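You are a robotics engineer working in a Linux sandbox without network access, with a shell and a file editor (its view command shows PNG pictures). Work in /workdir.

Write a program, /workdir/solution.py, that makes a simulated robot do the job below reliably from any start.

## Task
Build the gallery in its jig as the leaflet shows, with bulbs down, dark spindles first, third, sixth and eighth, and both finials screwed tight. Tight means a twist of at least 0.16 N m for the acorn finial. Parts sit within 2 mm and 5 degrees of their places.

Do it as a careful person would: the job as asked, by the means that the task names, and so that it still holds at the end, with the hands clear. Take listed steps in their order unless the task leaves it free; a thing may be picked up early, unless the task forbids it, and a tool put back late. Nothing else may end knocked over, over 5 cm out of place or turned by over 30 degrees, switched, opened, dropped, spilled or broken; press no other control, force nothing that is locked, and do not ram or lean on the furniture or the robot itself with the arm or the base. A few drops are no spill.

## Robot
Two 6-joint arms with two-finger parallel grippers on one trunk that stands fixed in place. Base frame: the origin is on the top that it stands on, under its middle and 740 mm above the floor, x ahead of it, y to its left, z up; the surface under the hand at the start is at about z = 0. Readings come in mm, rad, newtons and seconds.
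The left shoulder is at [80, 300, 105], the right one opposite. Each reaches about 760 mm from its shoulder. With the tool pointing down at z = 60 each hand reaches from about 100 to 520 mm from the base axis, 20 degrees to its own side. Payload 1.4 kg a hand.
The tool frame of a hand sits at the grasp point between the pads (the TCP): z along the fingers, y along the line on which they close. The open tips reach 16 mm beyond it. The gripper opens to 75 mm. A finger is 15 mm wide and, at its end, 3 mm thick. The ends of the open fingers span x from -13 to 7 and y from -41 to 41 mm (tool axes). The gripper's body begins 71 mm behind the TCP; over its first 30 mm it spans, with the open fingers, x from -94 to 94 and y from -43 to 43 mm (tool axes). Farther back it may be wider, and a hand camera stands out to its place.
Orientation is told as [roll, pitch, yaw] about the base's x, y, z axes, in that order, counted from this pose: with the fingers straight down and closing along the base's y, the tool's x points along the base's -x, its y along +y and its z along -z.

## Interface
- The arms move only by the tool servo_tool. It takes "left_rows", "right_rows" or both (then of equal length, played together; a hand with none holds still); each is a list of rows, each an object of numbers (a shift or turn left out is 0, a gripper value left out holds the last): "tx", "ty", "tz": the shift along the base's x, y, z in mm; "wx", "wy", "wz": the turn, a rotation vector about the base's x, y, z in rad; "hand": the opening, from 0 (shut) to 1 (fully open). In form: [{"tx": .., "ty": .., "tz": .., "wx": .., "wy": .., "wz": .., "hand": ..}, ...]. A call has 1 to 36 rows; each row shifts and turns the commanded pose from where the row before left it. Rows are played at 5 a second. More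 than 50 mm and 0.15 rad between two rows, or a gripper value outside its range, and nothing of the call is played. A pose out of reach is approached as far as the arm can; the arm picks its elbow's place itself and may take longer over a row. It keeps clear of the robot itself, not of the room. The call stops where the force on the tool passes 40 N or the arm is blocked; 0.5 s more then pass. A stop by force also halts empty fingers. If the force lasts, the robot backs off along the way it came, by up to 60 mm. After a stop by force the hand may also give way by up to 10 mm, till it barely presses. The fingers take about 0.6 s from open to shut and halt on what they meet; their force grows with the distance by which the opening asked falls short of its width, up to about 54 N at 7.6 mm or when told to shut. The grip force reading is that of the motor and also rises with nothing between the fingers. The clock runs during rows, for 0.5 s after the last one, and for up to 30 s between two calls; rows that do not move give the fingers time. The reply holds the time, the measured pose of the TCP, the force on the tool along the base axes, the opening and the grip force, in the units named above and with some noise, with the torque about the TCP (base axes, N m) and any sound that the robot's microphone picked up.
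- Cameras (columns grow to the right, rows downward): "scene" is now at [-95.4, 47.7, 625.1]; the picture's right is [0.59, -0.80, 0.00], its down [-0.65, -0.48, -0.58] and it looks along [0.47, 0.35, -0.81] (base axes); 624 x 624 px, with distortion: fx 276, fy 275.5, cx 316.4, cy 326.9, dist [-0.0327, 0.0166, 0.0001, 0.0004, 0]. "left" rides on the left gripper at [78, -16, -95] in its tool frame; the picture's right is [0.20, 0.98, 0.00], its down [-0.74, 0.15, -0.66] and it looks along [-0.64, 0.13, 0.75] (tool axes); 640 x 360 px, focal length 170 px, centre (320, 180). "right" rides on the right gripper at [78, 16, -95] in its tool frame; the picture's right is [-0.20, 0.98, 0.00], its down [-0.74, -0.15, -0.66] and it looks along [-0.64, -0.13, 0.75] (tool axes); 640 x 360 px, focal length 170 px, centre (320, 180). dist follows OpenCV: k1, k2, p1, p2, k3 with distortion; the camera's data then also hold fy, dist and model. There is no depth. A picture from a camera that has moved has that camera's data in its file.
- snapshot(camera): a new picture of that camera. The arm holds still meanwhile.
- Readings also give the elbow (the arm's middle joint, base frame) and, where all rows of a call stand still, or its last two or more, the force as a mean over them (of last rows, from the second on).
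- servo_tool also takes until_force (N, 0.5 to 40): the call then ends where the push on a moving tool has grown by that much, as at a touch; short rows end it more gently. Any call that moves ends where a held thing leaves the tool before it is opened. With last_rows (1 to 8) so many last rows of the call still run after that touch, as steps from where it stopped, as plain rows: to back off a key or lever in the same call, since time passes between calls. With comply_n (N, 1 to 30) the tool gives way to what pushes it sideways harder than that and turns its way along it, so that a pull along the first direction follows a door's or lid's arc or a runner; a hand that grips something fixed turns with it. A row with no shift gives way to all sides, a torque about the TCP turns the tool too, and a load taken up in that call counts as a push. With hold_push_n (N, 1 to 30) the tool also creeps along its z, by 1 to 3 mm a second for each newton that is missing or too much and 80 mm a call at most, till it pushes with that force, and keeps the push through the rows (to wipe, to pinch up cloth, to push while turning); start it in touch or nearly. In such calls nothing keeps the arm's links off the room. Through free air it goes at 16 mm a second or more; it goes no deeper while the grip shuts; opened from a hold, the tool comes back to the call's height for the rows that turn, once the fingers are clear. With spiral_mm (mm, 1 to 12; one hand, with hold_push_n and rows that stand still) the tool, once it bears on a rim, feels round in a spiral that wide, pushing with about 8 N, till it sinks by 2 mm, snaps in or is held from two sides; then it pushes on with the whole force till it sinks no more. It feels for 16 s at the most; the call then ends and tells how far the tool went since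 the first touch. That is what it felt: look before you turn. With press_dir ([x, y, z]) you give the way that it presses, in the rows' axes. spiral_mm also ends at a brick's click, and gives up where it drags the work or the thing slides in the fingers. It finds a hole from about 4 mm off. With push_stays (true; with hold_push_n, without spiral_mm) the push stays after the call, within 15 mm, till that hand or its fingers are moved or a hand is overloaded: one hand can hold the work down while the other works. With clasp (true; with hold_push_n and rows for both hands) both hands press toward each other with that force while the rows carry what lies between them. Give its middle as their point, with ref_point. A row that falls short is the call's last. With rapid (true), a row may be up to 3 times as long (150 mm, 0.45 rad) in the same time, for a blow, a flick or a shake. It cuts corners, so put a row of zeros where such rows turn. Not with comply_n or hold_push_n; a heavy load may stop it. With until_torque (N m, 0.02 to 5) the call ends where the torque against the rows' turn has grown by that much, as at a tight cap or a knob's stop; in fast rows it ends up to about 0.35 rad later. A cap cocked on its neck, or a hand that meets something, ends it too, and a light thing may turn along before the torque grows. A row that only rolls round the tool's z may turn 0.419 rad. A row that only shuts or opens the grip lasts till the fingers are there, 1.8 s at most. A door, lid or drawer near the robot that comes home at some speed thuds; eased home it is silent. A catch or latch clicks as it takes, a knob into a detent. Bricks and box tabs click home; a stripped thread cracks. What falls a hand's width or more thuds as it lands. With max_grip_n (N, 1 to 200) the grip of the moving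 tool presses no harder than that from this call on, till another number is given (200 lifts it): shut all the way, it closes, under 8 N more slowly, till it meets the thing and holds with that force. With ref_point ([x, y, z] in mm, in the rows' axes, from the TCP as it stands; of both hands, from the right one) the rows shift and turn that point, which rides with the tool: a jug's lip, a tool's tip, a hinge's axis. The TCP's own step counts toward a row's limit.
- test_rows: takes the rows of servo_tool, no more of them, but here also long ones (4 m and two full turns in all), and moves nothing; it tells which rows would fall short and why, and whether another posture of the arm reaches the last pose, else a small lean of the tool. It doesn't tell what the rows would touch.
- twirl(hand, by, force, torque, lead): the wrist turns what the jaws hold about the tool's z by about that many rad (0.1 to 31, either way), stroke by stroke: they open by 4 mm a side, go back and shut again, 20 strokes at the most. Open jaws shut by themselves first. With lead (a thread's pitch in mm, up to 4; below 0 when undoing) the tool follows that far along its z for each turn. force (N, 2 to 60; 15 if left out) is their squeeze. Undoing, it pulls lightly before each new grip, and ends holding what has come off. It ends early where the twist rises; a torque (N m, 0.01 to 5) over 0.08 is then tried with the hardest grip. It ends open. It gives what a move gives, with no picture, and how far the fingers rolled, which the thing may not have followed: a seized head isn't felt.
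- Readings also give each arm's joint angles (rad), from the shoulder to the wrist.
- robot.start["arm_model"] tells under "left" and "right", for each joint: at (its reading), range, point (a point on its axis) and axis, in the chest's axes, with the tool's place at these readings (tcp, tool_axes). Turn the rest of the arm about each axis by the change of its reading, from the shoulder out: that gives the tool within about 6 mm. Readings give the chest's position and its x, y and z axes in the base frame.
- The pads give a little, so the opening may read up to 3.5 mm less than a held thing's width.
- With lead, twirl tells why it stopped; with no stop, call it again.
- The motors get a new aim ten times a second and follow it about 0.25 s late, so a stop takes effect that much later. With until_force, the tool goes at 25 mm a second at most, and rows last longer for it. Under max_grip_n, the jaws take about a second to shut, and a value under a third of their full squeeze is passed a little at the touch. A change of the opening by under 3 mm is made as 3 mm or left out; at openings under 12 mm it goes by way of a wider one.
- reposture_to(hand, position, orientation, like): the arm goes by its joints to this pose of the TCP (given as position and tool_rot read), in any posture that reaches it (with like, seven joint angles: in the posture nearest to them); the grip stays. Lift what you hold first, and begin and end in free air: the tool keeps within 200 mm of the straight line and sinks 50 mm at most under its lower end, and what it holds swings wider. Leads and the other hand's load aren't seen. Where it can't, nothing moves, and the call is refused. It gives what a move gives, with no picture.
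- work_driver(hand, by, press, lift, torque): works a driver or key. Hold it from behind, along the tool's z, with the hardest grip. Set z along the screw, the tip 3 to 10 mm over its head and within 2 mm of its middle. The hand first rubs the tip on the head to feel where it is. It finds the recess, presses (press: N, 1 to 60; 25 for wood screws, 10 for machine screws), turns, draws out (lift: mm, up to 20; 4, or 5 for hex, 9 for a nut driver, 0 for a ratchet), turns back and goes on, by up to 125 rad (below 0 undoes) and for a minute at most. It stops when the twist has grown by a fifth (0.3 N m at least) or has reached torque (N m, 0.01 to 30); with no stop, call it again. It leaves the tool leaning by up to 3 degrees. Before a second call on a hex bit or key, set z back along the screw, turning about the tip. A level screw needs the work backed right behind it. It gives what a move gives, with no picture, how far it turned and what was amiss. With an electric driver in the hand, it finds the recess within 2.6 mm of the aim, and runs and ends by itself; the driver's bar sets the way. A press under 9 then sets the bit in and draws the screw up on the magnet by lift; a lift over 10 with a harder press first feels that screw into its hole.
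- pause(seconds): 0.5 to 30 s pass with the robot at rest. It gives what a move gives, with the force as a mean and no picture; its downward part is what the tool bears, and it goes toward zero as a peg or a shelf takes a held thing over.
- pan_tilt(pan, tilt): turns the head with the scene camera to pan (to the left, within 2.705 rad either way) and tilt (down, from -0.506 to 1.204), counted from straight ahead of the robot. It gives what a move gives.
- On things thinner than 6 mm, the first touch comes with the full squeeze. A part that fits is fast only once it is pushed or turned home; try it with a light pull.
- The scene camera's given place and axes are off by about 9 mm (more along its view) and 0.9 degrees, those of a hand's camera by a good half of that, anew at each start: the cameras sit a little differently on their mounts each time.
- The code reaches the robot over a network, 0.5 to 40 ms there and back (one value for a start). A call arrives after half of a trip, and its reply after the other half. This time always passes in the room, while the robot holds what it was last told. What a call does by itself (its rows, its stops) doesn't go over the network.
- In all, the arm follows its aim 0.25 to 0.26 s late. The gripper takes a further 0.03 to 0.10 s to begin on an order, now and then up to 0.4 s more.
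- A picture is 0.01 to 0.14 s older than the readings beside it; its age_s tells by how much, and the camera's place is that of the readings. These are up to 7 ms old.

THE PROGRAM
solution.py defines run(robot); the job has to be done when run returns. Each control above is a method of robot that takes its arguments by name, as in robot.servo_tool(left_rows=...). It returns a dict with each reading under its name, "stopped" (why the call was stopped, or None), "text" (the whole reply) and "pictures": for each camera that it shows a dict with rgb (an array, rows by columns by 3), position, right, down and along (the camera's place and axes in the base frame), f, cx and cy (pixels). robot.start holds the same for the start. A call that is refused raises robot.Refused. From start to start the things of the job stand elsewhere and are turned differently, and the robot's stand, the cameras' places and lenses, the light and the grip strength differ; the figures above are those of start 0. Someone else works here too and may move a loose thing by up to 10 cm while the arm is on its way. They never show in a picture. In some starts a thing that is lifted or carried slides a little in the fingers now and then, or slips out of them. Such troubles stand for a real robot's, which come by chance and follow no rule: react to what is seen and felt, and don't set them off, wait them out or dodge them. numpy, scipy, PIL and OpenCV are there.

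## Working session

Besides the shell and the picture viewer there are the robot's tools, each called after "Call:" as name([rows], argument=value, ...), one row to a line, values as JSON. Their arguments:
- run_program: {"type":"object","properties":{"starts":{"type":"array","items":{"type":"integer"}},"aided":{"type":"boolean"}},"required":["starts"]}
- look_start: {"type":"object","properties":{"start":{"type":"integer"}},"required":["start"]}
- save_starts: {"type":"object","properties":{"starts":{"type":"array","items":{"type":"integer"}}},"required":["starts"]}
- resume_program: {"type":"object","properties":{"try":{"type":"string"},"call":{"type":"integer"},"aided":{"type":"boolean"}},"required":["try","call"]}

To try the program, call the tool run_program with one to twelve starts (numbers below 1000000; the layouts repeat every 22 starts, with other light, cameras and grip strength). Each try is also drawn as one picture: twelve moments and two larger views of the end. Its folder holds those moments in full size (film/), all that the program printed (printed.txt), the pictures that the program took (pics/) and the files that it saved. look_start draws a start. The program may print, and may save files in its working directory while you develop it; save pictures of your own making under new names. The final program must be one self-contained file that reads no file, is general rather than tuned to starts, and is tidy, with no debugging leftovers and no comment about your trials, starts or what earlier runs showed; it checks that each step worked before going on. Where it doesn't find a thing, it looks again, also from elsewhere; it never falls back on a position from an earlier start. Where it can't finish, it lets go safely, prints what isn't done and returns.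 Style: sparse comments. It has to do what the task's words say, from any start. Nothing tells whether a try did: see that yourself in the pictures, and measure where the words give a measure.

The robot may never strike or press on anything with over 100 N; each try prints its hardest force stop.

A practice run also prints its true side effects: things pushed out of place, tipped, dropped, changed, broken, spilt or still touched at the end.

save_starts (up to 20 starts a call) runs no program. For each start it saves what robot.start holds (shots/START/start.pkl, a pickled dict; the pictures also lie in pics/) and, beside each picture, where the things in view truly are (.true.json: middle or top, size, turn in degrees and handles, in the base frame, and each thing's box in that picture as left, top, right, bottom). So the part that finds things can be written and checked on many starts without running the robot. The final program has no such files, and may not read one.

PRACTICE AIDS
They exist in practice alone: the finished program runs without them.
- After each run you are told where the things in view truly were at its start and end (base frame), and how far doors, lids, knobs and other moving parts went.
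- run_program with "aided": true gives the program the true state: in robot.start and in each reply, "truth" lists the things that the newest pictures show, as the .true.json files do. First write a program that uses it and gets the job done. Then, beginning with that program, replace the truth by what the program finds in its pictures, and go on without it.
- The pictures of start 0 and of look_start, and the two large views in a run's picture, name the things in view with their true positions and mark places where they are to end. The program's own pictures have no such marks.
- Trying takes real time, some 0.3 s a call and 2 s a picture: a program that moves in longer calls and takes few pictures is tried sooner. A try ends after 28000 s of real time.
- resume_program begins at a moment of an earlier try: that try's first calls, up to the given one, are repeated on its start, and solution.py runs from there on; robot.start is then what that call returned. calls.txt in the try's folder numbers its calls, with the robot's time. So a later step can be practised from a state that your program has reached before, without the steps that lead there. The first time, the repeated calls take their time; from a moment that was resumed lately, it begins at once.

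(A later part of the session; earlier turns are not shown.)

```bash
cd /workdir; ls -la --time-style=full-iso runs/010*/film.png; for r in runs/010*; do echo $r; grep -v "^look" $r/printed.txt | cut -c1-170; done
```

```text
-rw-r--r-- 1 agent agent 1307791 1970-01-01 00:00:00.000000000 +0000 runs/010_start13/film.png
-rw-r--r-- 1 agent agent 1294084 1970-01-01 00:00:00.000000000 +0000 runs/010_start3/film.png
runs/010_start13
PLAN foot rail 3.96 tilt 10 0.0s
   taken tool [319.73 552.08  44.43] lag [-0.28 -0.4  -3.37] F [ 0.7  0.3 -5.7] M [ 0.01 -0.01 -0.03] w 35.6 50.9
   attempt 0 [0.18 0.87 3.61] [-0.36  0.15 -3.79] [ 0.  -1.6  1.8]
   home tool [321.73 330.32  45.65] lag [-0.56 -0.83  2.77] F [ 1.8  1.2 10.4] M [-0.01  0.34  0.  ] w 35.6 50.3
   miss [-0.59 -0.9   0.23]
   off [-0.03 -0.28  0.23  0.84  0.74  0.37]
CHECKPOINT foot call 29 t 40.5
PLAN spindle 2.23 tilt 10 0.1s
   taken tool [384.91  93.31 103.05] lag [ 0.04  0.09 -0.62] F [ 0.4  0.2 -1.8] M [ 0.   -0.06  0.  ] w 12.5 50.8
   attempt 0 [ 1.33 -2.16  1.93] [-0.1  -0.89 -4.44] [ 0.1 -0.8  1.9]
   home tool [321.42 235.93 108.08] lag [ 0.08 -0.88  1.99] F [ 1.2 -0.4  5. ] M [-0.02  0.13  0.05] w 12.5 51.2
   miss [-0.01 -1.1  -0.54]
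   off [ 0.14 -0.17  0.01  3.62  1.28 -0.  ]
PLAN spindle 2.12 tilt 20 0.1s
   taken tool [382.65  18.59 101.39] lag [-0.75 -1.03 -2.08] F [ 1.7 -0.4 -0.8] M [-0.04 -0.02 -0.01] w 12.5 51.1
   attempt 0 [0.35 1.19 5.28] [-0.43 -0.36 -4.6 ] [1.6 1.1 0.9]
   home tool [318.1  263.02 108.69] lag [-0.39  0.58  2.12] F [-4.4  0.3  5.5] M [ 0.02  0.07 -0.01] w 12.5 51.3
   miss [-0.43  0.64 -0.38]
   off [ 0.08 -0.07  0.01  2.52 -8.37  0.02]
PLAN spindle 2.03 tilt 10 0.1s
   taken tool [329.1   93.69 102.32] lag [-0.97  0.23 -0.39] F [-2.   0.7 -2.6] M [-0.06 -0.02  0.03] w 12.5 51.4
   attempt 0 [-1.28 -1.94  2.92] [ 0.1  -1.12 -4.15] [ 0.5 -0.8  1. ]
   home tool [317.71 290.15 107.99] lag [-0.43 -0.09  1.75] F [1.5 0.6 6.7] M [0.01 0.11 0.  ] w 12.5 50.9
   miss [-0.29 -0.21 -0.79]
   off [-0.03 -0.18 -0.02 -0.13 -6.5   0.01]
PLAN spindle 2.07 tilt 20 0.1s
   taken tool [329.7   19.94 100.7 ] lag [ 1.02  0.83 -1.56] F [-0.9  1.1 -2. ] M [ 0.03 -0.07 -0.01] w 12.5 51.4
   attempt 0 [-1.6   1.48  2.52] [-0.27  0.07 -5.71] [1.7 0.3 2. ]
   home tool [316.64 318.89 107.4 ] lag [-0.75  0.72  1.82] F [ 0.4  0.9 10.2] M [ 0.    0.14 -0.03] w 12.5 51.1
   miss [-0.47  0.7  -0.74]
   off [-0.02 -0.03 -0.   -0.74 -8.26  0.04]
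PLAN spindle 2.12 tilt 10 0.1s
   taken tool [274.9   18.17 102.51] lag [ 0.56 -0.84 -1.07] F [ 0.1 -0.9 -0.6] M [ 0.   -0.01  0.03] w 12.5 50.6
   attempt 0 [-0.45 -0.56  1.41] [-0.29 -0.59 -5.26] [0.2 0.3 1.9]
   home tool [317.15 346.07 108.6 ] lag [-0.74 -0.48  2.06] F [2.7 0.6 7.4] M [0.01 0.04 0.02] w 12.5 50.7
   miss [-0.49 -0.55 -0.49]
   off [ 0.06 -0.15  0.01 -0.41 -9.58  0.03]
PLAN spindle 2.06 tilt 10 0.1s
   taken tool [275.29  93.97 103.13] lag [ 1.19 -0.28 -0.63] F [-1.1  0.9 -3.1] M [0.   0.   0.01] w 12.2 51.1
   attempt 0 [ 0.33 -1.75  4.3 ] [ 0.3  -0.2  -3.87] [0.4 0.8 0.8]
   home tool [319.26 373.48 107.75] lag [ 0.37 -0.97  1.77] F [1.5 1.4 7.5] M [-0.04  0.06 -0.01] w 12.2 51.4
   miss [ 0.01 -0.69 -0.66]
   off [ 0.05 -0.14 -0.02  0.48 -6.4  -0.01]
PLAN spindle 2.10 tilt 10 0.1s
   taken tool [219.68  17.86 100.39] lag [ 0.88 -1.06 -1.89] F [-0.4  0.7 -2.6] M [-0.03 -0.04  0.02] w 12.5 50.7
   attempt 0 [-0.59 -2.51  1.94] [-0.15 -0.73 -3.64] [0.3 0.3 0.8]
   home tool [319.09 400.79 106.91] lag [ 0.38 -1.91  2.28] F [-0.5  0.8  2.3] M [-0.02  0.04 -0.05] w 12.5 50.8
   miss [ 0.34 -1.35 -0.21]
   off [ 0.04 -0.01  0.01 -1.16 -4.98 -0.01]
PLAN spindle 2.46 tilt 20 0.2s
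   taken tool [217.25  94.67 102.26] lag [-0.17 -0.95 -1.45] F [ 0.  -0.1 -1.3] M [-0.05 -0.06  0.  ] w 12.5 50.9
   attempt 0 [-3.64  1.51  2.71] [ 1.33  2.33 -1.49] [ 0.5  1.2 10.5]
   attempt 1 [-1.74  0.47  0.63] [-0.57  0.64 -1.3 ] [0.4 1.4 9.2]
   attempt 2 [-0.88  0.31  2.21] [-0.73 -0.82 -0.85] [-0.1  1.3  8.7]
   attempt 3 [-0.11 -0.61  3.35] [ 2.74  0.62 -1.13] [1.5 0.2 8.1]
   attempt 4 [-0.29 -1.44  1.59] [ 2.55 -0.81 -2.46] [ 0.1 -0.7  8.4]
   attempt 5 [-2.28 -1.34  0.97] [-1.26 -1.23 -2.97] [1.9 1.6 7.4]
   attempt 6 [-0.8  -1.32  1.71] [-2.55 -1.66 -3.45] [0.3 0.  5.4]
   home tool [321.19 431.   109.48] lag [4.87 0.77 4.55] F [-0.4  0.1  6.2] M [-0.1   0.17 -0.01] w 12.5 50.9
   miss [6.62 1.37 1.84]
   off [-0.    0.    0.   -0.   -0.    0.05]
CHECKPOINT spindles call 189 t 237.4
PLAN post 2.42 tilt 20 0.1s
  [190] heard: thud
   taken tool [228.73 750.34  90.18] lag [ 1.59 -0.78 -0.99] F [-1.  -2.7 -2.6] M [0.04 0.   0.  ] w 21.3 51.0
   attempt 0 [0.36 0.55 8.5 ] [-0.09 -0.16  3.56] [-4.1  1.6 22.6]
   attempt 1 [ 0.28 -0.68  8.23] [-0.26 -0.77  3.06] [-5.3  3.3 23. ]
   attempt 2 [ 1.43 -0.22  8.43] [0.82 0.17 3.62] [-4.   2.  24.2]
   attempt 3 [ 1.49 -0.2   8.5 ] [0.88 0.26 3.27] [-3.3  1.9 24.8]
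   attempt 4 [ 1.92 -0.29  8.62] [ 2.03 -0.29 -4.26] [ 0.3 -0.2  2. ]
   nearly tool [318.88 205.96 116.12] lag [ 1.54 -2.6   4.84] F [ 1.7  1.2 10.7] M [-0.06  0.33 -0.03] w 21.3 50.5
[ 1.5  -2.5   9.12]
   home tool [318.49 206.9  112.77] lag [ 1.02 -1.46  8.57] F [-1.9  2.1 22.6] M [ 0.06  0.56 -0.01] w 21.6 51.2
   miss [ 1.85 -1.83  5.82]
   off [ 0.   -0.    0.   -0.   -0.    0.05]
PLAN post 2.24 tilt 20 0.1s
   taken tool [328.67 698.72  91.85] lag [ 0.1  -0.97  0.3 ] F [ 0.6  0.9 -0.2] M [ 0.01  0.   -0.03] w 22.9 51.3
   attempt 0 [-1.8  -2.51  1.89] [-0.95 -2.4  -0.5 ] [-1.4  0.7 12.5]
   attempt 1 [ 0.2  -0.72  3.39] [ 0.02 -1.04 -0.28] [-1.3 -1.9 10.1]
   attempt 2 [ 1.57 -0.14  2.95] [-0.36  0.51 -4.64] [4.5 1.6 2.9]
   nearly tool [316.79 456.88 115.98] lag [-0.75 -1.29  2.8 ] F [3.2 0.2 2.6] M [-0.02  0.02  0.05] w 22.9 51.2
[-0.99 -1.3   7.74]
   home tool [317.07 455.98 109.11] lag [-0.58 -2.    3.31] F [1.7 1.4 6.4] M [-0.14  0.11 -0.02] w 22.9 51.3
   miss [-0.65 -2.08  0.86]
   off [ -0.01  -0.1    0.04 -11.69  -7.89  -0.07]
CHECKPOINT posts call 242 t 305.8
runs/010_start3
PLAN foot rail 3.90 tilt 0 0.0s
   taken tool [232.35 553.89  44.11] lag [-0.56 -0.18 -2.84] F [ 0.2  0.2 -4.2] M [ 0.02 -0.01 -0.05] w 35.8 58.3
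   attempt 0 [-0.92  1.4   2.84] [-0.21 -0.02 -4.16] [-0.1 -0.8  2.9]
   home tool [234.35 331.69  44.57] lag [-0.3  -0.72  2.85] F [ 1.9  1.7 10.4] M [ 0.07  0.22 -0.01] w 35.8 58.0
   miss [-0.39 -0.77  0.33]
   off [-0.02 -0.34  0.21  0.64  0.33 -0.59]
CHECKPOINT foot call 30 t 41.0
PLAN spindle 2.31 tilt 20 0.1s
   taken tool [313.53  92.12 101.31] lag [ 1.14  0.13 -1.31] F [-0.2 -0.3 -2.3] M [ 0.01 -0.05  0.01] w 12.4 58.4
   attempt 0 [-0.35  3.9   3.92] [ 1.31  1.74 -1.04] [ 0.3 -0.5 15. ]
   attempt 1 [-0.77  0.56  2.14] [ 2.58 -0.51 -0.97] [-0.3  1.9 13.2]
   attempt 2 [-1.14  0.31  1.45] [ 0.57  0.1  -1.15] [-1.1  0.7 13.2]
   attempt 3 [-1.16 -0.05  2.17] [ 1.82 -0.61 -2.08] [ 0.8  0.7 11.1]
   attempt 4 [-0.88  0.43  1.49] [-3.47  1.25 -3.06] [-0.9  0.3  7. ]
   home tool [229.89 235.33 107.74] lag [-1.39  1.09  1.33] F [-0.5 -1.   1. ] M [0.03 0.03 0.  ] w 12.4 57.6
   miss [-2.05  1.05 -1.15]
   off [ 0.   -0.    0.   -0.   -0.   -0.18]
PLAN spindle 2.23 tilt 20 0.1s
   taken tool [312.35  17.17 101.36] lag [ 0.46  0.17 -1.43] F [-0.4  2.1 -2. ] M [-0.05 -0.01  0.  ] w 12.4 57.8
   attempt 0 [0.07 1.08 1.59] [ 1.02  0.29 -4.23] [ 0.3 -0.5  0.6]
   home tool [230.39 262.26 105.94] lag [0.84 0.2  1.26] F [1.6 0.6 4.2] M [0.04 0.08 0.  ] w 12.4 58.4
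   miss [ 0.66  0.22 -1.23]
   off [ 0.21  0.22  0.03  4.45 -5.29 -0.01]
PLAN spindle 2.14 tilt 10 0.1s
   taken tool [258.3   91.17 102.64] lag [ 0.34  0.13 -0.94] F [-0.3 -0.2 -3. ] M [-0.03 -0.04  0.  ] w 12.4 57.8
   attempt 0 [-0.2  -0.48  3.1 ] [-0.09  0.49 -4.47] [ 1.1 -0.5  1.5]
   home tool [232.49 290.73 108.3 ] lag [-0.36  0.48  1.93] F [ 1.4 -1.2  9. ] M [0.03 0.06 0.03] w 12.4 57.6
   miss [-0.16  0.4  -0.57]
   off [ 0.12 -0.14 -0.01  2.53 -4.49  0.  ]
PLAN spindle 2.18 tilt 20 0.1s
   taken tool [256.65  17.84 101.55] lag [-0.03  0.04 -1.18] F [-0.6  1.2 -2.7] M [-0.06 -0.01  0.01] w 12.4 58.3
   attempt 0 [-1.32 -0.76  2.61] [ 0.31 -0.01 -4.98] [1.6 1.6 2. ]
   home tool [230.31 318.85 107.03] lag [-0.08  0.65  1.53] F [-1.   0.3 11.1] M [ 0.05  0.06 -0.02] w 12.4 57.7
   miss [ 0.05  0.49 -0.97]
   off [ 0.01 -0.   -0.    1.23 -8.83  0.01]
PLAN spindle 2.22 tilt 10 0.1s
   taken tool [203.54  16.37 100.71] lag [ 0.12  0.38 -2.  ] F [ 0.3 -0.4 -2.5] M [-0.04 -0.01 -0.01] w 12.4 58.2
   attempt 0 [-0.19  1.84  1.31] [-0.56  0.16 -4.96] [ 0.7 -0.3  1.5]
   home tool [230.89 346.17 107.07] lag [-0.45  0.02  1.36] F [ 1.6  1.6 12. ] M [-0.03  0.06  0.05] w 12.4 57.9
   miss [-0.49  0.08 -1.14]
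   off [ 0.04  0.04  0.01  2.   -9.52 -0.03]
PLAN spindle 2.25 tilt 10 0.1s
   taken tool [203.29  91.32 102.6 ] lag [ 0.22 -0.59 -1.15] F [-0.4  0.2 -1.9] M [-0.04 -0.02 -0.01] w 12.4 57.9
   attempt 0 [-0.93 -0.69  3.45] [-0.34 -0.1  -4.17] [-0.2  1.   1.3]
   home tool [231.95 374.96 107.25] lag [-0.23  0.49  1.51] F [-0.1 -0.2  7.2] M [ 0.   -0.04  0.04] w 12.4 57.9
   miss [-0.65  0.77 -0.98]
   off [ 0.09 -0.24 -0.01  0.06 -7.65 -0.01]
PLAN spindle 2.26 tilt 10 0.1s
   taken tool [149.5   16.78 101.66] lag [ 0.87 -0.62 -1.93] F [ 0.8  0.  -2. ] M [-0.05  0.   -0.05] w 12.4 58.2
   attempt 0 [-0.02 -1.48  3.04] [-0.4  -0.26 -5.53] [1.6 1.2 1.1]
   home tool [230.83 401.97 108.09] lag [-0.38 -0.29  1.6 ] F [-1.5  0.7 11.3] M [-0.05 -0.06  0.01] w 12.4 57.6
   miss [-0.36 -0.36 -0.9 ]
   off [  0.03  -0.08   0.     1.53 -10.51   0.01]
PLAN spindle 2.54 tilt 20 0.2s
   taken tool [147.55  92.17 102.15] lag [ 0.1  -0.43 -1.18] F [ 0.5 -0.2 -1.8] M [-0.03 -0.02  0.01] w 12.4 57.8
   attempt 0 [-0.31 -1.84  2.19] [-1.31  0.22 -5.5 ] [2.1 0.8 2. ]
   home tool [228.86 429.83 107.1 ] lag [-1.02  0.19  1.73] F [0.9 0.5 8.8] M [-0.09  0.14  0.02] w 12.4 57.9
   miss [-1.33  0.21 -0.79]
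   off [-0.16 -0.18 -0.05  1.08  0.35 -0.  ]
CHECKPOINT spindles call 181 t 229.9
PLAN post 2.83 tilt 20 0.1s
  [182] heard: thud
   taken tool [100.16 746.88  88.12] lag [-0.12 -0.59 -1.54] F [ 0.3 -0.8 -3.2] M [ 0.08 -0.02  0.  ] w 21.2 57.8
   attempt 0 [-0.84  1.6   1.93] [-1.17  0.97 -1.57] [-0.5  1.7 14.8]
   attempt 1 [ 0.59 -0.42  2.8 ] [-0.41  0.94 -4.38] [ 1.6 -1.1  3.1]
  [198] stopped: stopped in row 3 (left hand): the force on the tool changed by as much as was asked; the commanded pose now lies on the row's line, as far along as the t
   nearly tool [232.78 209.07 182.4 ] lag [0. 0. 0.] F [-1.1  1.  -2.4] M [-0.01 -0.01 -0.01] w 21.2 57.8
[ 0.23 -0.05 74.89]
   home tool [232.49 209.53 107.35] lag [-0.46  0.22  2.25] F [0.9 1.5 7. ] M [0.11 0.04 0.01] w 21.2 58.3
   miss [-0.58  0.76 -0.2 ]
   off [-0.02 -0.05 -0.02 -1.77 -6.13  0.  ]
PLAN post 2.33 tilt 20 0.1s
   taken tool [201.34 764.41  92.8 ] lag [1.62 1.5  1.67] F [-1.8 -6.7 -2.7] M [ 0.01 -0.01 -0.04] w 21.4 58.2
   attempt 0 [ 1.99 -1.82  2.81] [ 2.28 -0.63  0.29] [-0.7 -1.8 17.9]
   attempt 1 [1.66 0.26 1.75] [2.17 0.4  0.16] [-0.4 -1.4 17.5]
   attempt 2 [ 1.79 -0.39  1.87] [ 1.35 -0.04  0.43] [-0.5 -2.2 17.9]
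   attempt 3 [-0.02  0.24  2.5 ] [-0.92  0.2  -4.77] [2.9 1.1 2. ]
  [223] stopped: stopped in row 3 (left hand): the force on the tool changed by as much as was asked; the commanded pose now lies on the row's line, as far along as the t
   nearly tool [231.1  459.62 186.42] lag [0. 0. 0.] F [-1.9 -1.7 -0.5] M [ 0.03 -0.03  0.  ] w 21.2 58.1
[-0.59  0.61 77.72]
   home tool [230.57 457.35 109.38] lag [-1.53 -1.76  3.19] F [-1.6 -1.5 17.8] M [ 0.02  0.09 -0.01] w 21.2 58.0
   miss [-1.72 -1.7   0.66]
   off [ 0.2  -0.05  0.02 -2.8  -2.14  0.  ]
CHECKPOINT posts call 227 t 297.6
```

```bash
cd /workdir; ls; ls src dev runs; wc -l src/*.py dev/*.py
```

```text
dev
pics
runs
shots
solution.py
src
start0
dev:
ba0.py
base0.py
build.py
devlib.py
err0.py
err1.py
exp1.py
exp2.py
exp3.py
exp4.py
exp_base.py
fing0.py
geo0.py
kin0.py
mock.py
mont.py
off1.py
vis0.py
zoom.py

runs:
002_start1
004_start1
005_start1
006_start3
006_start6
007_start13
008_start13
009_start13
010_start13
010_start3

src:
a_geometry.py
b_kinematics.py
c_vision.py
d_world.py
e_arm.py
f_planner.py
h_hands.py
  219 src/a_geometry.py
  105 src/b_kinematics.py
  162 src/c_vision.py
  204 src/d_world.py
   90 src/e_arm.py
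  134 src/f_planner.py
  128 src/h_hands.py
   44 dev/ba0.py
   19 dev/base0.py
    5 dev/build.py
   25 dev/devlib.py
   31 dev/err0.py
   37 dev/err1.py
   21 dev/exp1.py
   17 dev/exp2.py
   23 dev/exp3.py
   17 dev/exp4.py
   65 dev/exp_base.py
   66 dev/fing0.py
   53 dev/geo0.py
   80 dev/kin0.py
   43 dev/mock.py
   19 dev/mont.py
   23 dev/off1.py
  132 dev/vis0.py
   13 dev/zoom.py
 1775 total
```

```bash
cd /workdir; cat src/a_geometry.py src/b_kinematics.py
```

```text
"""Builds the spindle gallery in its jig. Lengths are in mm, angles in rad."""
from functools import lru_cache
from itertools import product

import cv2
import numpy as np

EYE = np.eye(3)
X, Y, Z = EYE


# ---------------------------------------------------------------- poses

def norm(v):
    return np.linalg.norm(v, axis=-1)


def unit(v):
    v = np.asarray(v, float)
    return v / np.maximum(norm(v), 1e-9)[..., None]


def turn(w):
    return cv2.Rodrigues(np.array(w, float))[0]


def pose(p=(0, 0, 0), R=EYE):
    T = np.eye(4)
    T[:3, :3], T[:3, 3] = R, p
    return T


def spin(w):
    return pose(R=turn(w))


def flat(x, y, z, yaw=0.0):
    return pose((x, y, z), turn(Z * yaw))


def inv(T):
    return pose(-T[:3, 3] @ T[:3, :3], T[:3, :3].T)


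def carry(T, points):
    return np.asarray(points, float) @ T[:3, :3].T + T[:3, 3]


def shifted(T, by):
    return pose(T[:3, 3] + by, T[:3, :3])


def nudged(T, twist):
    return pose(T[:3, 3] + twist[:3], turn(twist[3:]) @ T[:3, :3])


def gap(A, B):
    """The twist that nudges A to B."""
    return np.r_[B[:3, 3] - A[:3, 3], cv2.Rodrigues(B[:3, :3] @ A[:3, :3].T)[0].ravel()]


def lever(r):
    """Moves a twist to a point that lies r away."""
    M = np.eye(6)
    M[:3, 3:] = [[0, r[2], -r[1]], [-r[2], 0, r[0]], [r[1], -r[0], 0]]
    return M


def both(R):
    return np.kron(np.eye(2), R)


def swing(a, b):
    """The shortest turn from direction a to direction b."""
    c = np.cross(a, b)
    return turn(unit(c) * np.arctan2(norm(c), np.dot(a, b)))


def lean(T):
    return np.arccos(np.clip(T[2, 2], -1, 1))


def heading(v):
    return np.arctan2(v[1], v[0])


# ---------------------------------------------------------------- shapes

class Shape:
    """Boxes and turned profiles, with the edges that a camera sees of them."""
    RIM, HOLE, CREASE = 0, 1, 2

    def __init__(self, boxes=(), blocks=(), lathes=(), holes=(), lines=(), drums=(), step=6.0):
        self.boxes = [np.array(b, float) for b in (*boxes, *blocks)]
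        self.lathes = [(x * X + y * Y, np.array(profile, float)) for x, y, profile in lathes]
        self.step, marks, bands = step, [], []
        for box, i, a, b in product(self.boxes[:len(boxes)], range(3), (0, 1), (0, 1)):
            j, k = (i + 1) % 3, (i + 2) % 3
            ends = box.copy()
            ends[:, j], ends[:, k] = box[a, j], box[b, k]
            marks += self.line(*ends, EYE[j] * (2 * a - 1), EYE[k] * (2 * b - 1))
        for line in lines:
            marks += self.line(*np.array(line, float))
        for x, y, z, r, up in holes:
            marks += self.ring(np.array([x, y, z]), r, (0, up), (0, up), self.HOLE)
        for centre, profile in self.lathes:
            steps = np.diff(profile, axis=0)
            normals = unit(steps[:, ::-1] * [1, -1])
            for i, n in enumerate(normals):
                if i and np.linalg.det(normals[i - 1:i + 1]) > 0.7:
                    marks += self.ring(centre + Z * profile[i, 1], profile[i, 0], normals[i - 1], n, self.RIM)
                count = int(np.ceil(norm(steps[i]) / 3)) if n[0] > 0.2 else 0
                bands += [[*centre[:2], *(profile[i] + steps[i] * (k + 0.5) / count), *n] for k in range(count)]
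        self.marks, self.bands = np.array(marks).reshape(-1, 13), np.array(bands).reshape(-1, 6)
        self.solids = np.array([[*b.mean(0), *(b[1] - b[0]) / 2, 0] for b in self.boxes]
                               + [[x, y, (lo + hi) / 2, r, r, (hi - lo) / 2, 1] for x, y, r, lo, hi in drums])
        rounds = [(x, y, z, r) for x, y, r, lo, hi in drums for z in np.linspace(lo, hi, int((hi - lo) / 10) + 2)]
        self.cloud = np.array([m[:3] for m in marks if self.boxes] + [
            (x + r * np.cos(a), y + r * np.sin(a), z) for x, y, z, r in rounds for a in np.arange(6) * np.pi / 3])
        self.middle = (self.cloud.min(0) + self.cloud.max(0)) / 2
        self.radius = norm(self.cloud - self.middle).max()

    def line(self, p, q, a, b):
        length = norm(q - p)
        count = int(max(1, min(length, 9 * np.sqrt(length)) / self.step))
        return [[*(p + (q - p) * (k + 0.5) / count), *unit(q - p), *a, *b, self.RIM] for k in range(count)]

    def ring(self, centre, r, a, b, kind):
        count = int(np.clip(r * 2.2, 10, 24))
        sense = a[1] if kind == self.HOLE else 1
        spokes = [turn(Z * (k + 0.5) * 2 * np.pi / count)[:, 0] for k in range(count)]
        return [[*(centre + r * e), *np.cross(Z, e) * sense, *(a[0] * e + a[1] * Z), *(b[0] * e + b[1] * Z), kind]
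                for e in spokes]

    def edges(self, eye):
        """Edge points that face the eye, the normals of their sight planes, and their kinds."""
        points, tangent, a, b = np.split(self.marks[:, :12], 4, axis=1)
        kind, sight = self.marks[:, 12].astype(int), unit(eye - points)
        fa, fb, normal = (sight * a).sum(1), (sight * b).sum(1), unit(np.cross(tangent, sight))
        normal[(kind == self.RIM) & ((normal * (a + b)).sum(1) < 0)] *= -1
        facing = np.maximum(fa, fb) > np.where(kind == self.HOLE, 0.25, 0.08)
        kind[(kind == self.RIM) & (np.minimum(fa, fb) > 0)] = self.CREASE
        out = [(points[facing], normal[facing], kind[facing])]
        x, y, r, z, nr, nz = self.bands.T
        c = (nr * r + nz * (z - eye[2])) / (nr * np.hypot(eye[0] - x, eye[1] - y) + 1e-9)
        ok = np.abs(c) < 0.95
        for side in (-1, 1):
            f = np.arctan2(eye[1] - y, eye[0] - x) + side * np.arccos(np.clip(c, -1, 1))
            out.append((np.c_[x + r * np.cos(f), y + r * np.sin(f), z][ok],
                        np.c_[nr * np.cos(f), nr * np.sin(f), nz][ok], np.full(ok.sum(), self.RIM)))
        return [np.concatenate(part) for part in zip(*out)]

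    def hides(self, eye, points, grow=-0.25):
        far, ray = norm(points - eye) - 0.5, unit(points - eye)
        ray[np.abs(ray) < 1e-9] = 1e-9
        hidden = np.zeros(len(points), bool)
        for lo, hi in self.boxes:
            a, b = (lo - grow - eye) / ray, (hi + grow - eye) / ray
            enter, leave = np.minimum(a, b).max(1), np.maximum(a, b).min(1)
            hidden |= (enter < leave) & (enter < far) & (leave > 0)
        for centre, profile in self.lathes:
            e, level = eye - centre, ray[:, 0] ** 2 + ray[:, 1] ** 2
            mid = -(ray[:, :2] @ e[:2]) / level
            half = np.sqrt(np.maximum(((profile[:, 0].max() + grow) ** 2 - e[:2] @ e[:2]) / level + mid ** 2, 0))
            a, b = (profile[0, 1] - grow - e[2]) / ray[:, 2], (profile[-1, 1] + grow - e[2]) / ray[:, 2]
            enter = np.maximum(np.maximum(mid - half, np.minimum(a, b)), 0)
            leave = np.minimum(np.minimum(mid + half, np.maximum(a, b)), far)
            i = np.nonzero(enter < leave)[0]
            if len(i):
                depth = enter[i, None] + (leave - enter)[i, None] * np.linspace(0.02, 0.98, 14)
                p = e + depth[..., None] * ray[i, None]
                wall = np.interp(p[..., 2], profile[1:-1, 1], profile[1:-1, 0]) + grow
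                hidden[i] |= (norm(p[..., :2]) < wall).any(1)
        return hidden


JIG_TOP, BOARD_TOP, RACK_TOP = 26.0, 9.0, 21.0
FOOT_HIGH, TOP_HIGH, POST_HIGH, ROD_HIGH, TENON = 20.0, 16.0, 60.0, 106.0, 9.0
HOLES = (np.arange(8) - 3.5) * 28
RODS = (-127.0, 127.0)
RACK_HOLES = list(product((-100, -45, 10, 65), (0, 75)))


def slab(x, y, lo, hi):
    return (-x, -y, lo), (x, y, hi)


def jig_shape():
    top, inner, outer, tip, end, back = 34.5, 18.4, 31.3, 109.5, 145.5, 158.5
    blocks, lines = [], []
    for s, t in product((-1, 1), (-1, 1)):
        for a, b in (((tip, inner), (back, outer)), ((end, 0), (back, inner))):
            blocks.append(np.sort([(s * a[0], t * a[1], JIG_TOP), (s * b[0], t * b[1], top)], axis=0))
        path = np.array([(end, 0), (end, inner), (tip, inner), (tip, outer), (back, outer), (back, 0)]) * [s, t]
        for a, b, n in zip(path, path[1:], (-s * X, -t * Y, -s * X, t * Y, s * X)):
            lines += [((*a, top), (*b, top), n, Z), ((*a, JIG_TOP), (*b, JIG_TOP), n, -Z)]
    return Shape(boxes=[slab(back, 100, 0, JIG_TOP)], blocks=blocks, lines=lines)


BOARD = slab(164.7, 144.7, 0, BOARD_TOP)
ROD = [(0, 20), (2.7, 20), (2.7, 105.5), (0, 105.5)]
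SPINDLE = [(0, 0), (3.9, 0), (3.9, 9), (7.3, 9.01), (7.3, 13.8), (4.4, 17.8), (8.1, 23.6), (8.1, 31.6), (6.4, 42),
           (4.7, 49), (6.2, 54.5), (6.9, 58.7), (6.9, 68.9), (3.9, 68.91), (3.9, 77.3), (0, 77.3)]
POST = [(0, 0), (11.7, 0), (11.7, 12.4), (9.3, 15), (9.7, 30), (9.3, 45), (11.7, 47.6), (11.7, 59.8), (0, 59.8)]
FINIAL = [(0, 0), (11.7, 0), (13.7, 3), (13.7, 13.3), (12.4, 15), (11.2, 20), (9, 26), (3.5, 30.5), (0, 32)]
SHAPES = {
    'jig': jig_shape(),
    'board': Shape(boxes=[BOARD], step=9),
    'stand': Shape(boxes=[BOARD] + [((-124.6, y - 16, BOARD_TOP), (90, y + 16, RACK_TOP)) for y in (0, 75)], step=8),
    'foot rail': Shape(boxes=[slab(144.9, 17.6, 0, 19.7)], lathes=[(x, 0, ROD) for x in RODS],
                       holes=[(x, 0, FOOT_HIGH, 4.1, 1) for x in HOLES], drums=[(x, 0, 3, 20, ROD_HIGH) for x in RODS]),
    'top rail': Shape(boxes=[slab(144.7, 14.4, 0, 15.7)], holes=[(x, 0, TOP_HIGH, 3, 1) for x in RODS]),
    'spindle': Shape(lathes=[(0, 0, SPINDLE)], drums=[(0, 0, 4.2, 0, 78), (0, 0, 7.3, 9, 69), (0, 0, 8.5, 22, 38)]),
    'post': Shape(lathes=[(0, 0, POST)], holes=[(0, 0, POST_HIGH, 3, 1), (0, 0, 0, 3, -1)], drums=[(0, 0, 12, 0, 60)]),
    'finial': Shape(lathes=[(0, 0, FINIAL)], holes=[(0, 0, 0, 3, -1)],
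                    drums=[(0, 0, 14, 0, 15), (0, 0, 11.5, 15, 24), (0, 0, 7, 24, 32)]),
}


# ---------------------------------------------------------------- arm geometry

LOW = np.array([-2.583, -1.535, 0.035, -1.535, 0.035, -2.059])
HIGH = np.array([3.019, 2.059, 3.054, 1.535, 3.106, 2.059])
SHOULDER, UPPER, FORE, CRANK, WRIST = np.array([20.0, 0, 105]), 264.0, 245.0, 60.0, 74.0
TOOL = np.array([44.0, 0, 166.3])
MASSES = np.array([1.47, 0.98, 0.47, 0.4, 0.7])
DOWN = np.diag([-1.0, 1, -1])

# A finger's corners in the tool frame, y counted outward from its gripping face.
FINGER_TIP = np.array([(3.6, -0.6, 16), (6.0, 2.5, 16), (-2.2, 0, 16), (-2.2, 3, 16), (-16.8, 0.2, 0.5), (-16.8, 5, 0.5),
                       (6.5, 7.5, -12.8), (6.5, 1, -12.8), (-28.4, 1, -12.8), (-28.4, 7.5, -12.8)])
FINGER_ROOT = np.vstack([FINGER_TIP[-4:], [(6.6, 23.5, -51), (6.5, 3.2, -51), (8, 25, -72), (8, 3, -72),
                                           (-69.7, 3.8, -60), (-69.7, 24, -60)]])
FINGER_FRONT = np.array([(6.04, 2.53, 15.87), (6.5, 7.48, -12.75), (6.65, 23.5, -51)])
FINGER_BACK = np.array([(-2.23, 0.03, 16), (-16.8, 0.22, 0.47), (-51, 2.5, -38.8)])
FINGER_INNER = np.array([(3.58, -0.58, 15.86), (6.46, 3.16, -51)])
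PALM = np.array(list(product((-94, 8), (-48, 48), (-60, -125))), float)
FULL_OPEN = 75.0


def base_of(side):
    return np.array([60.0, 300 * side, 0])


def chain(q, side):
    """The tool's pose, and a point and a direction on each joint's axis."""
    R = turn(Z * -side * q[0])
    points, axes = [base_of(side)], [Z * -side]
    for link, angle in zip((SHOULDER, UPPER * Z, FORE * Z - CRANK * X), q[1:4]):
        points.append(points[-1] + R @ link)
        axes.append(R[:, 1])
        R = R @ turn(Y * angle)
    points += [points[-1] + WRIST * R[:, 2]] * 2
    axes.append(-side * R[:, 0])
    R = R @ turn(X * -side * (q[4] - np.pi / 2))
    axes.append(-side * R[:, 2])
    R = R @ turn(Z * -side * q[5])
    return pose(points[-1] + R @ TOOL, R), np.array(points), np.array(axes)


def joints(T, side):
    """Joint angles for a tool pose; a pose too far away gets a straight elbow beyond its limit."""
    w = T[:3, 3] - T[:3, :3] @ TOOL - base_of(side)
    M = turn(Z * -heading(w)) @ T[:3, :3]
    pitch, yaw = np.arctan2(M[0, 2], M[2, 2]), np.arcsin(np.clip(-M[1, 2], -1, 1))
    pitch = (pitch + 1) % (2 * np.pi) - 1
    N = turn(X * -yaw) @ turn(Y * -pitch) @ M
    x = np.hypot(w[0], w[1]) - SHOULDER[0] - WRIST * np.sin(pitch)
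    z = w[2] - SHOULDER[2] - WRIST * np.cos(pitch)
    fore = np.hypot(FORE, CRANK)
    c = (x * x + z * z - UPPER ** 2 - fore ** 2) / (2 * UPPER * fore)
    bend = np.arccos(np.clip(c, -1, 1))
    q1 = np.arctan2(x, z) - np.arctan2(fore * np.sin(bend), UPPER + fore * np.cos(bend))
    q2 = bend + np.arctan2(CRANK, FORE) if c < 0.98 else -1.0
    return np.array([-side * heading(w), q1, q2, pitch - q1 - q2, np.pi / 2 - side * yaw, -side * heading(N[:, 0])])


def leeway(q):
    return min((q - LOW).min(), (HIGH - q).min())


def gravity(T, points, axes):
    """The torque of the arm's own weight on each joint, in N m."""
    centres = np.vstack([(points[1:4] + points[2:5]) / 2, points[4] + 20 * T[:3, 2], carry(T, (-40, 0, -85))])
    out = np.zeros(6)
    for j in range(1, 6):
        arm = MASSES[j - 1:] @ (centres[j - 1:] - points[j])
        out[j] = 9.81e-3 * (axes[j, 1] * arm[0] - axes[j, 0] * arm[1])
    return out


def lens_mount(side):
    axes = np.array([(0.2033 * side, 0.9791, 0), (-0.7385, 0.1532 * side, -0.6566), (-0.6428, 0.1336 * side, 0.7543)])
    u, _, v = np.linalg.svd(axes.T)
    return pose((77.88, -16.12 * side, -94.85), u @ v)


def on_finger(points, sign, width):
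    return (points + Y * width / 2) * [1, sign, 1]


@lru_cache(None)
def hand_balls(side, width):
    """Balls (x, y, z, radius) in the tool frame that cover the fingers and the body."""
    finger = []
    for z in (14.5, 11, 7, 3, -2, -7, -13, -20, -28, -37, -47, -58):
        thick = np.interp(-z, (-16, 12.8, 51), (3, 7.5, 23.5))
        back = np.interp(-z, (-16, -0.5, 60), (-5, -18, -70)) + thick / 2
        front = 7 - thick / 2
        finger += [(x, thick / 2, z, thick * 0.55) for x in np.linspace(back, front, int((front - back) / thick * 1.3) + 2)]
    finger = np.array(finger)
    fingers = np.vstack([np.c_[on_finger(finger[:, :3], sign, width), finger[:, 3]] for sign in (-1, 1)])
    body = [(x, y, z, 17) for x in np.linspace(-80, -5, 5) for y in (-32, -11, 11, 32) for z in (-76, -98)]
    body += [(78, -16 * side, -97, 23), (50, -10 * side, -108, 18), (25, -5 * side, -112, 18)]
    body += [(-44, 0, z, 38) for z in (-125, -150, -175)]
    return fingers, np.array(body, float)


def arm_balls(points, axes, side):
    links = [points[k] + (points[k + 1] - points[k]) * f for k in (2, 3) for f in (0, 0.25, 0.5, 0.75)]
    motor = [points[4] + side * axes[4] * d for d in (35, 65)]
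    return np.array(links + motor), np.array([45] * 8 + [36] * 2)
```

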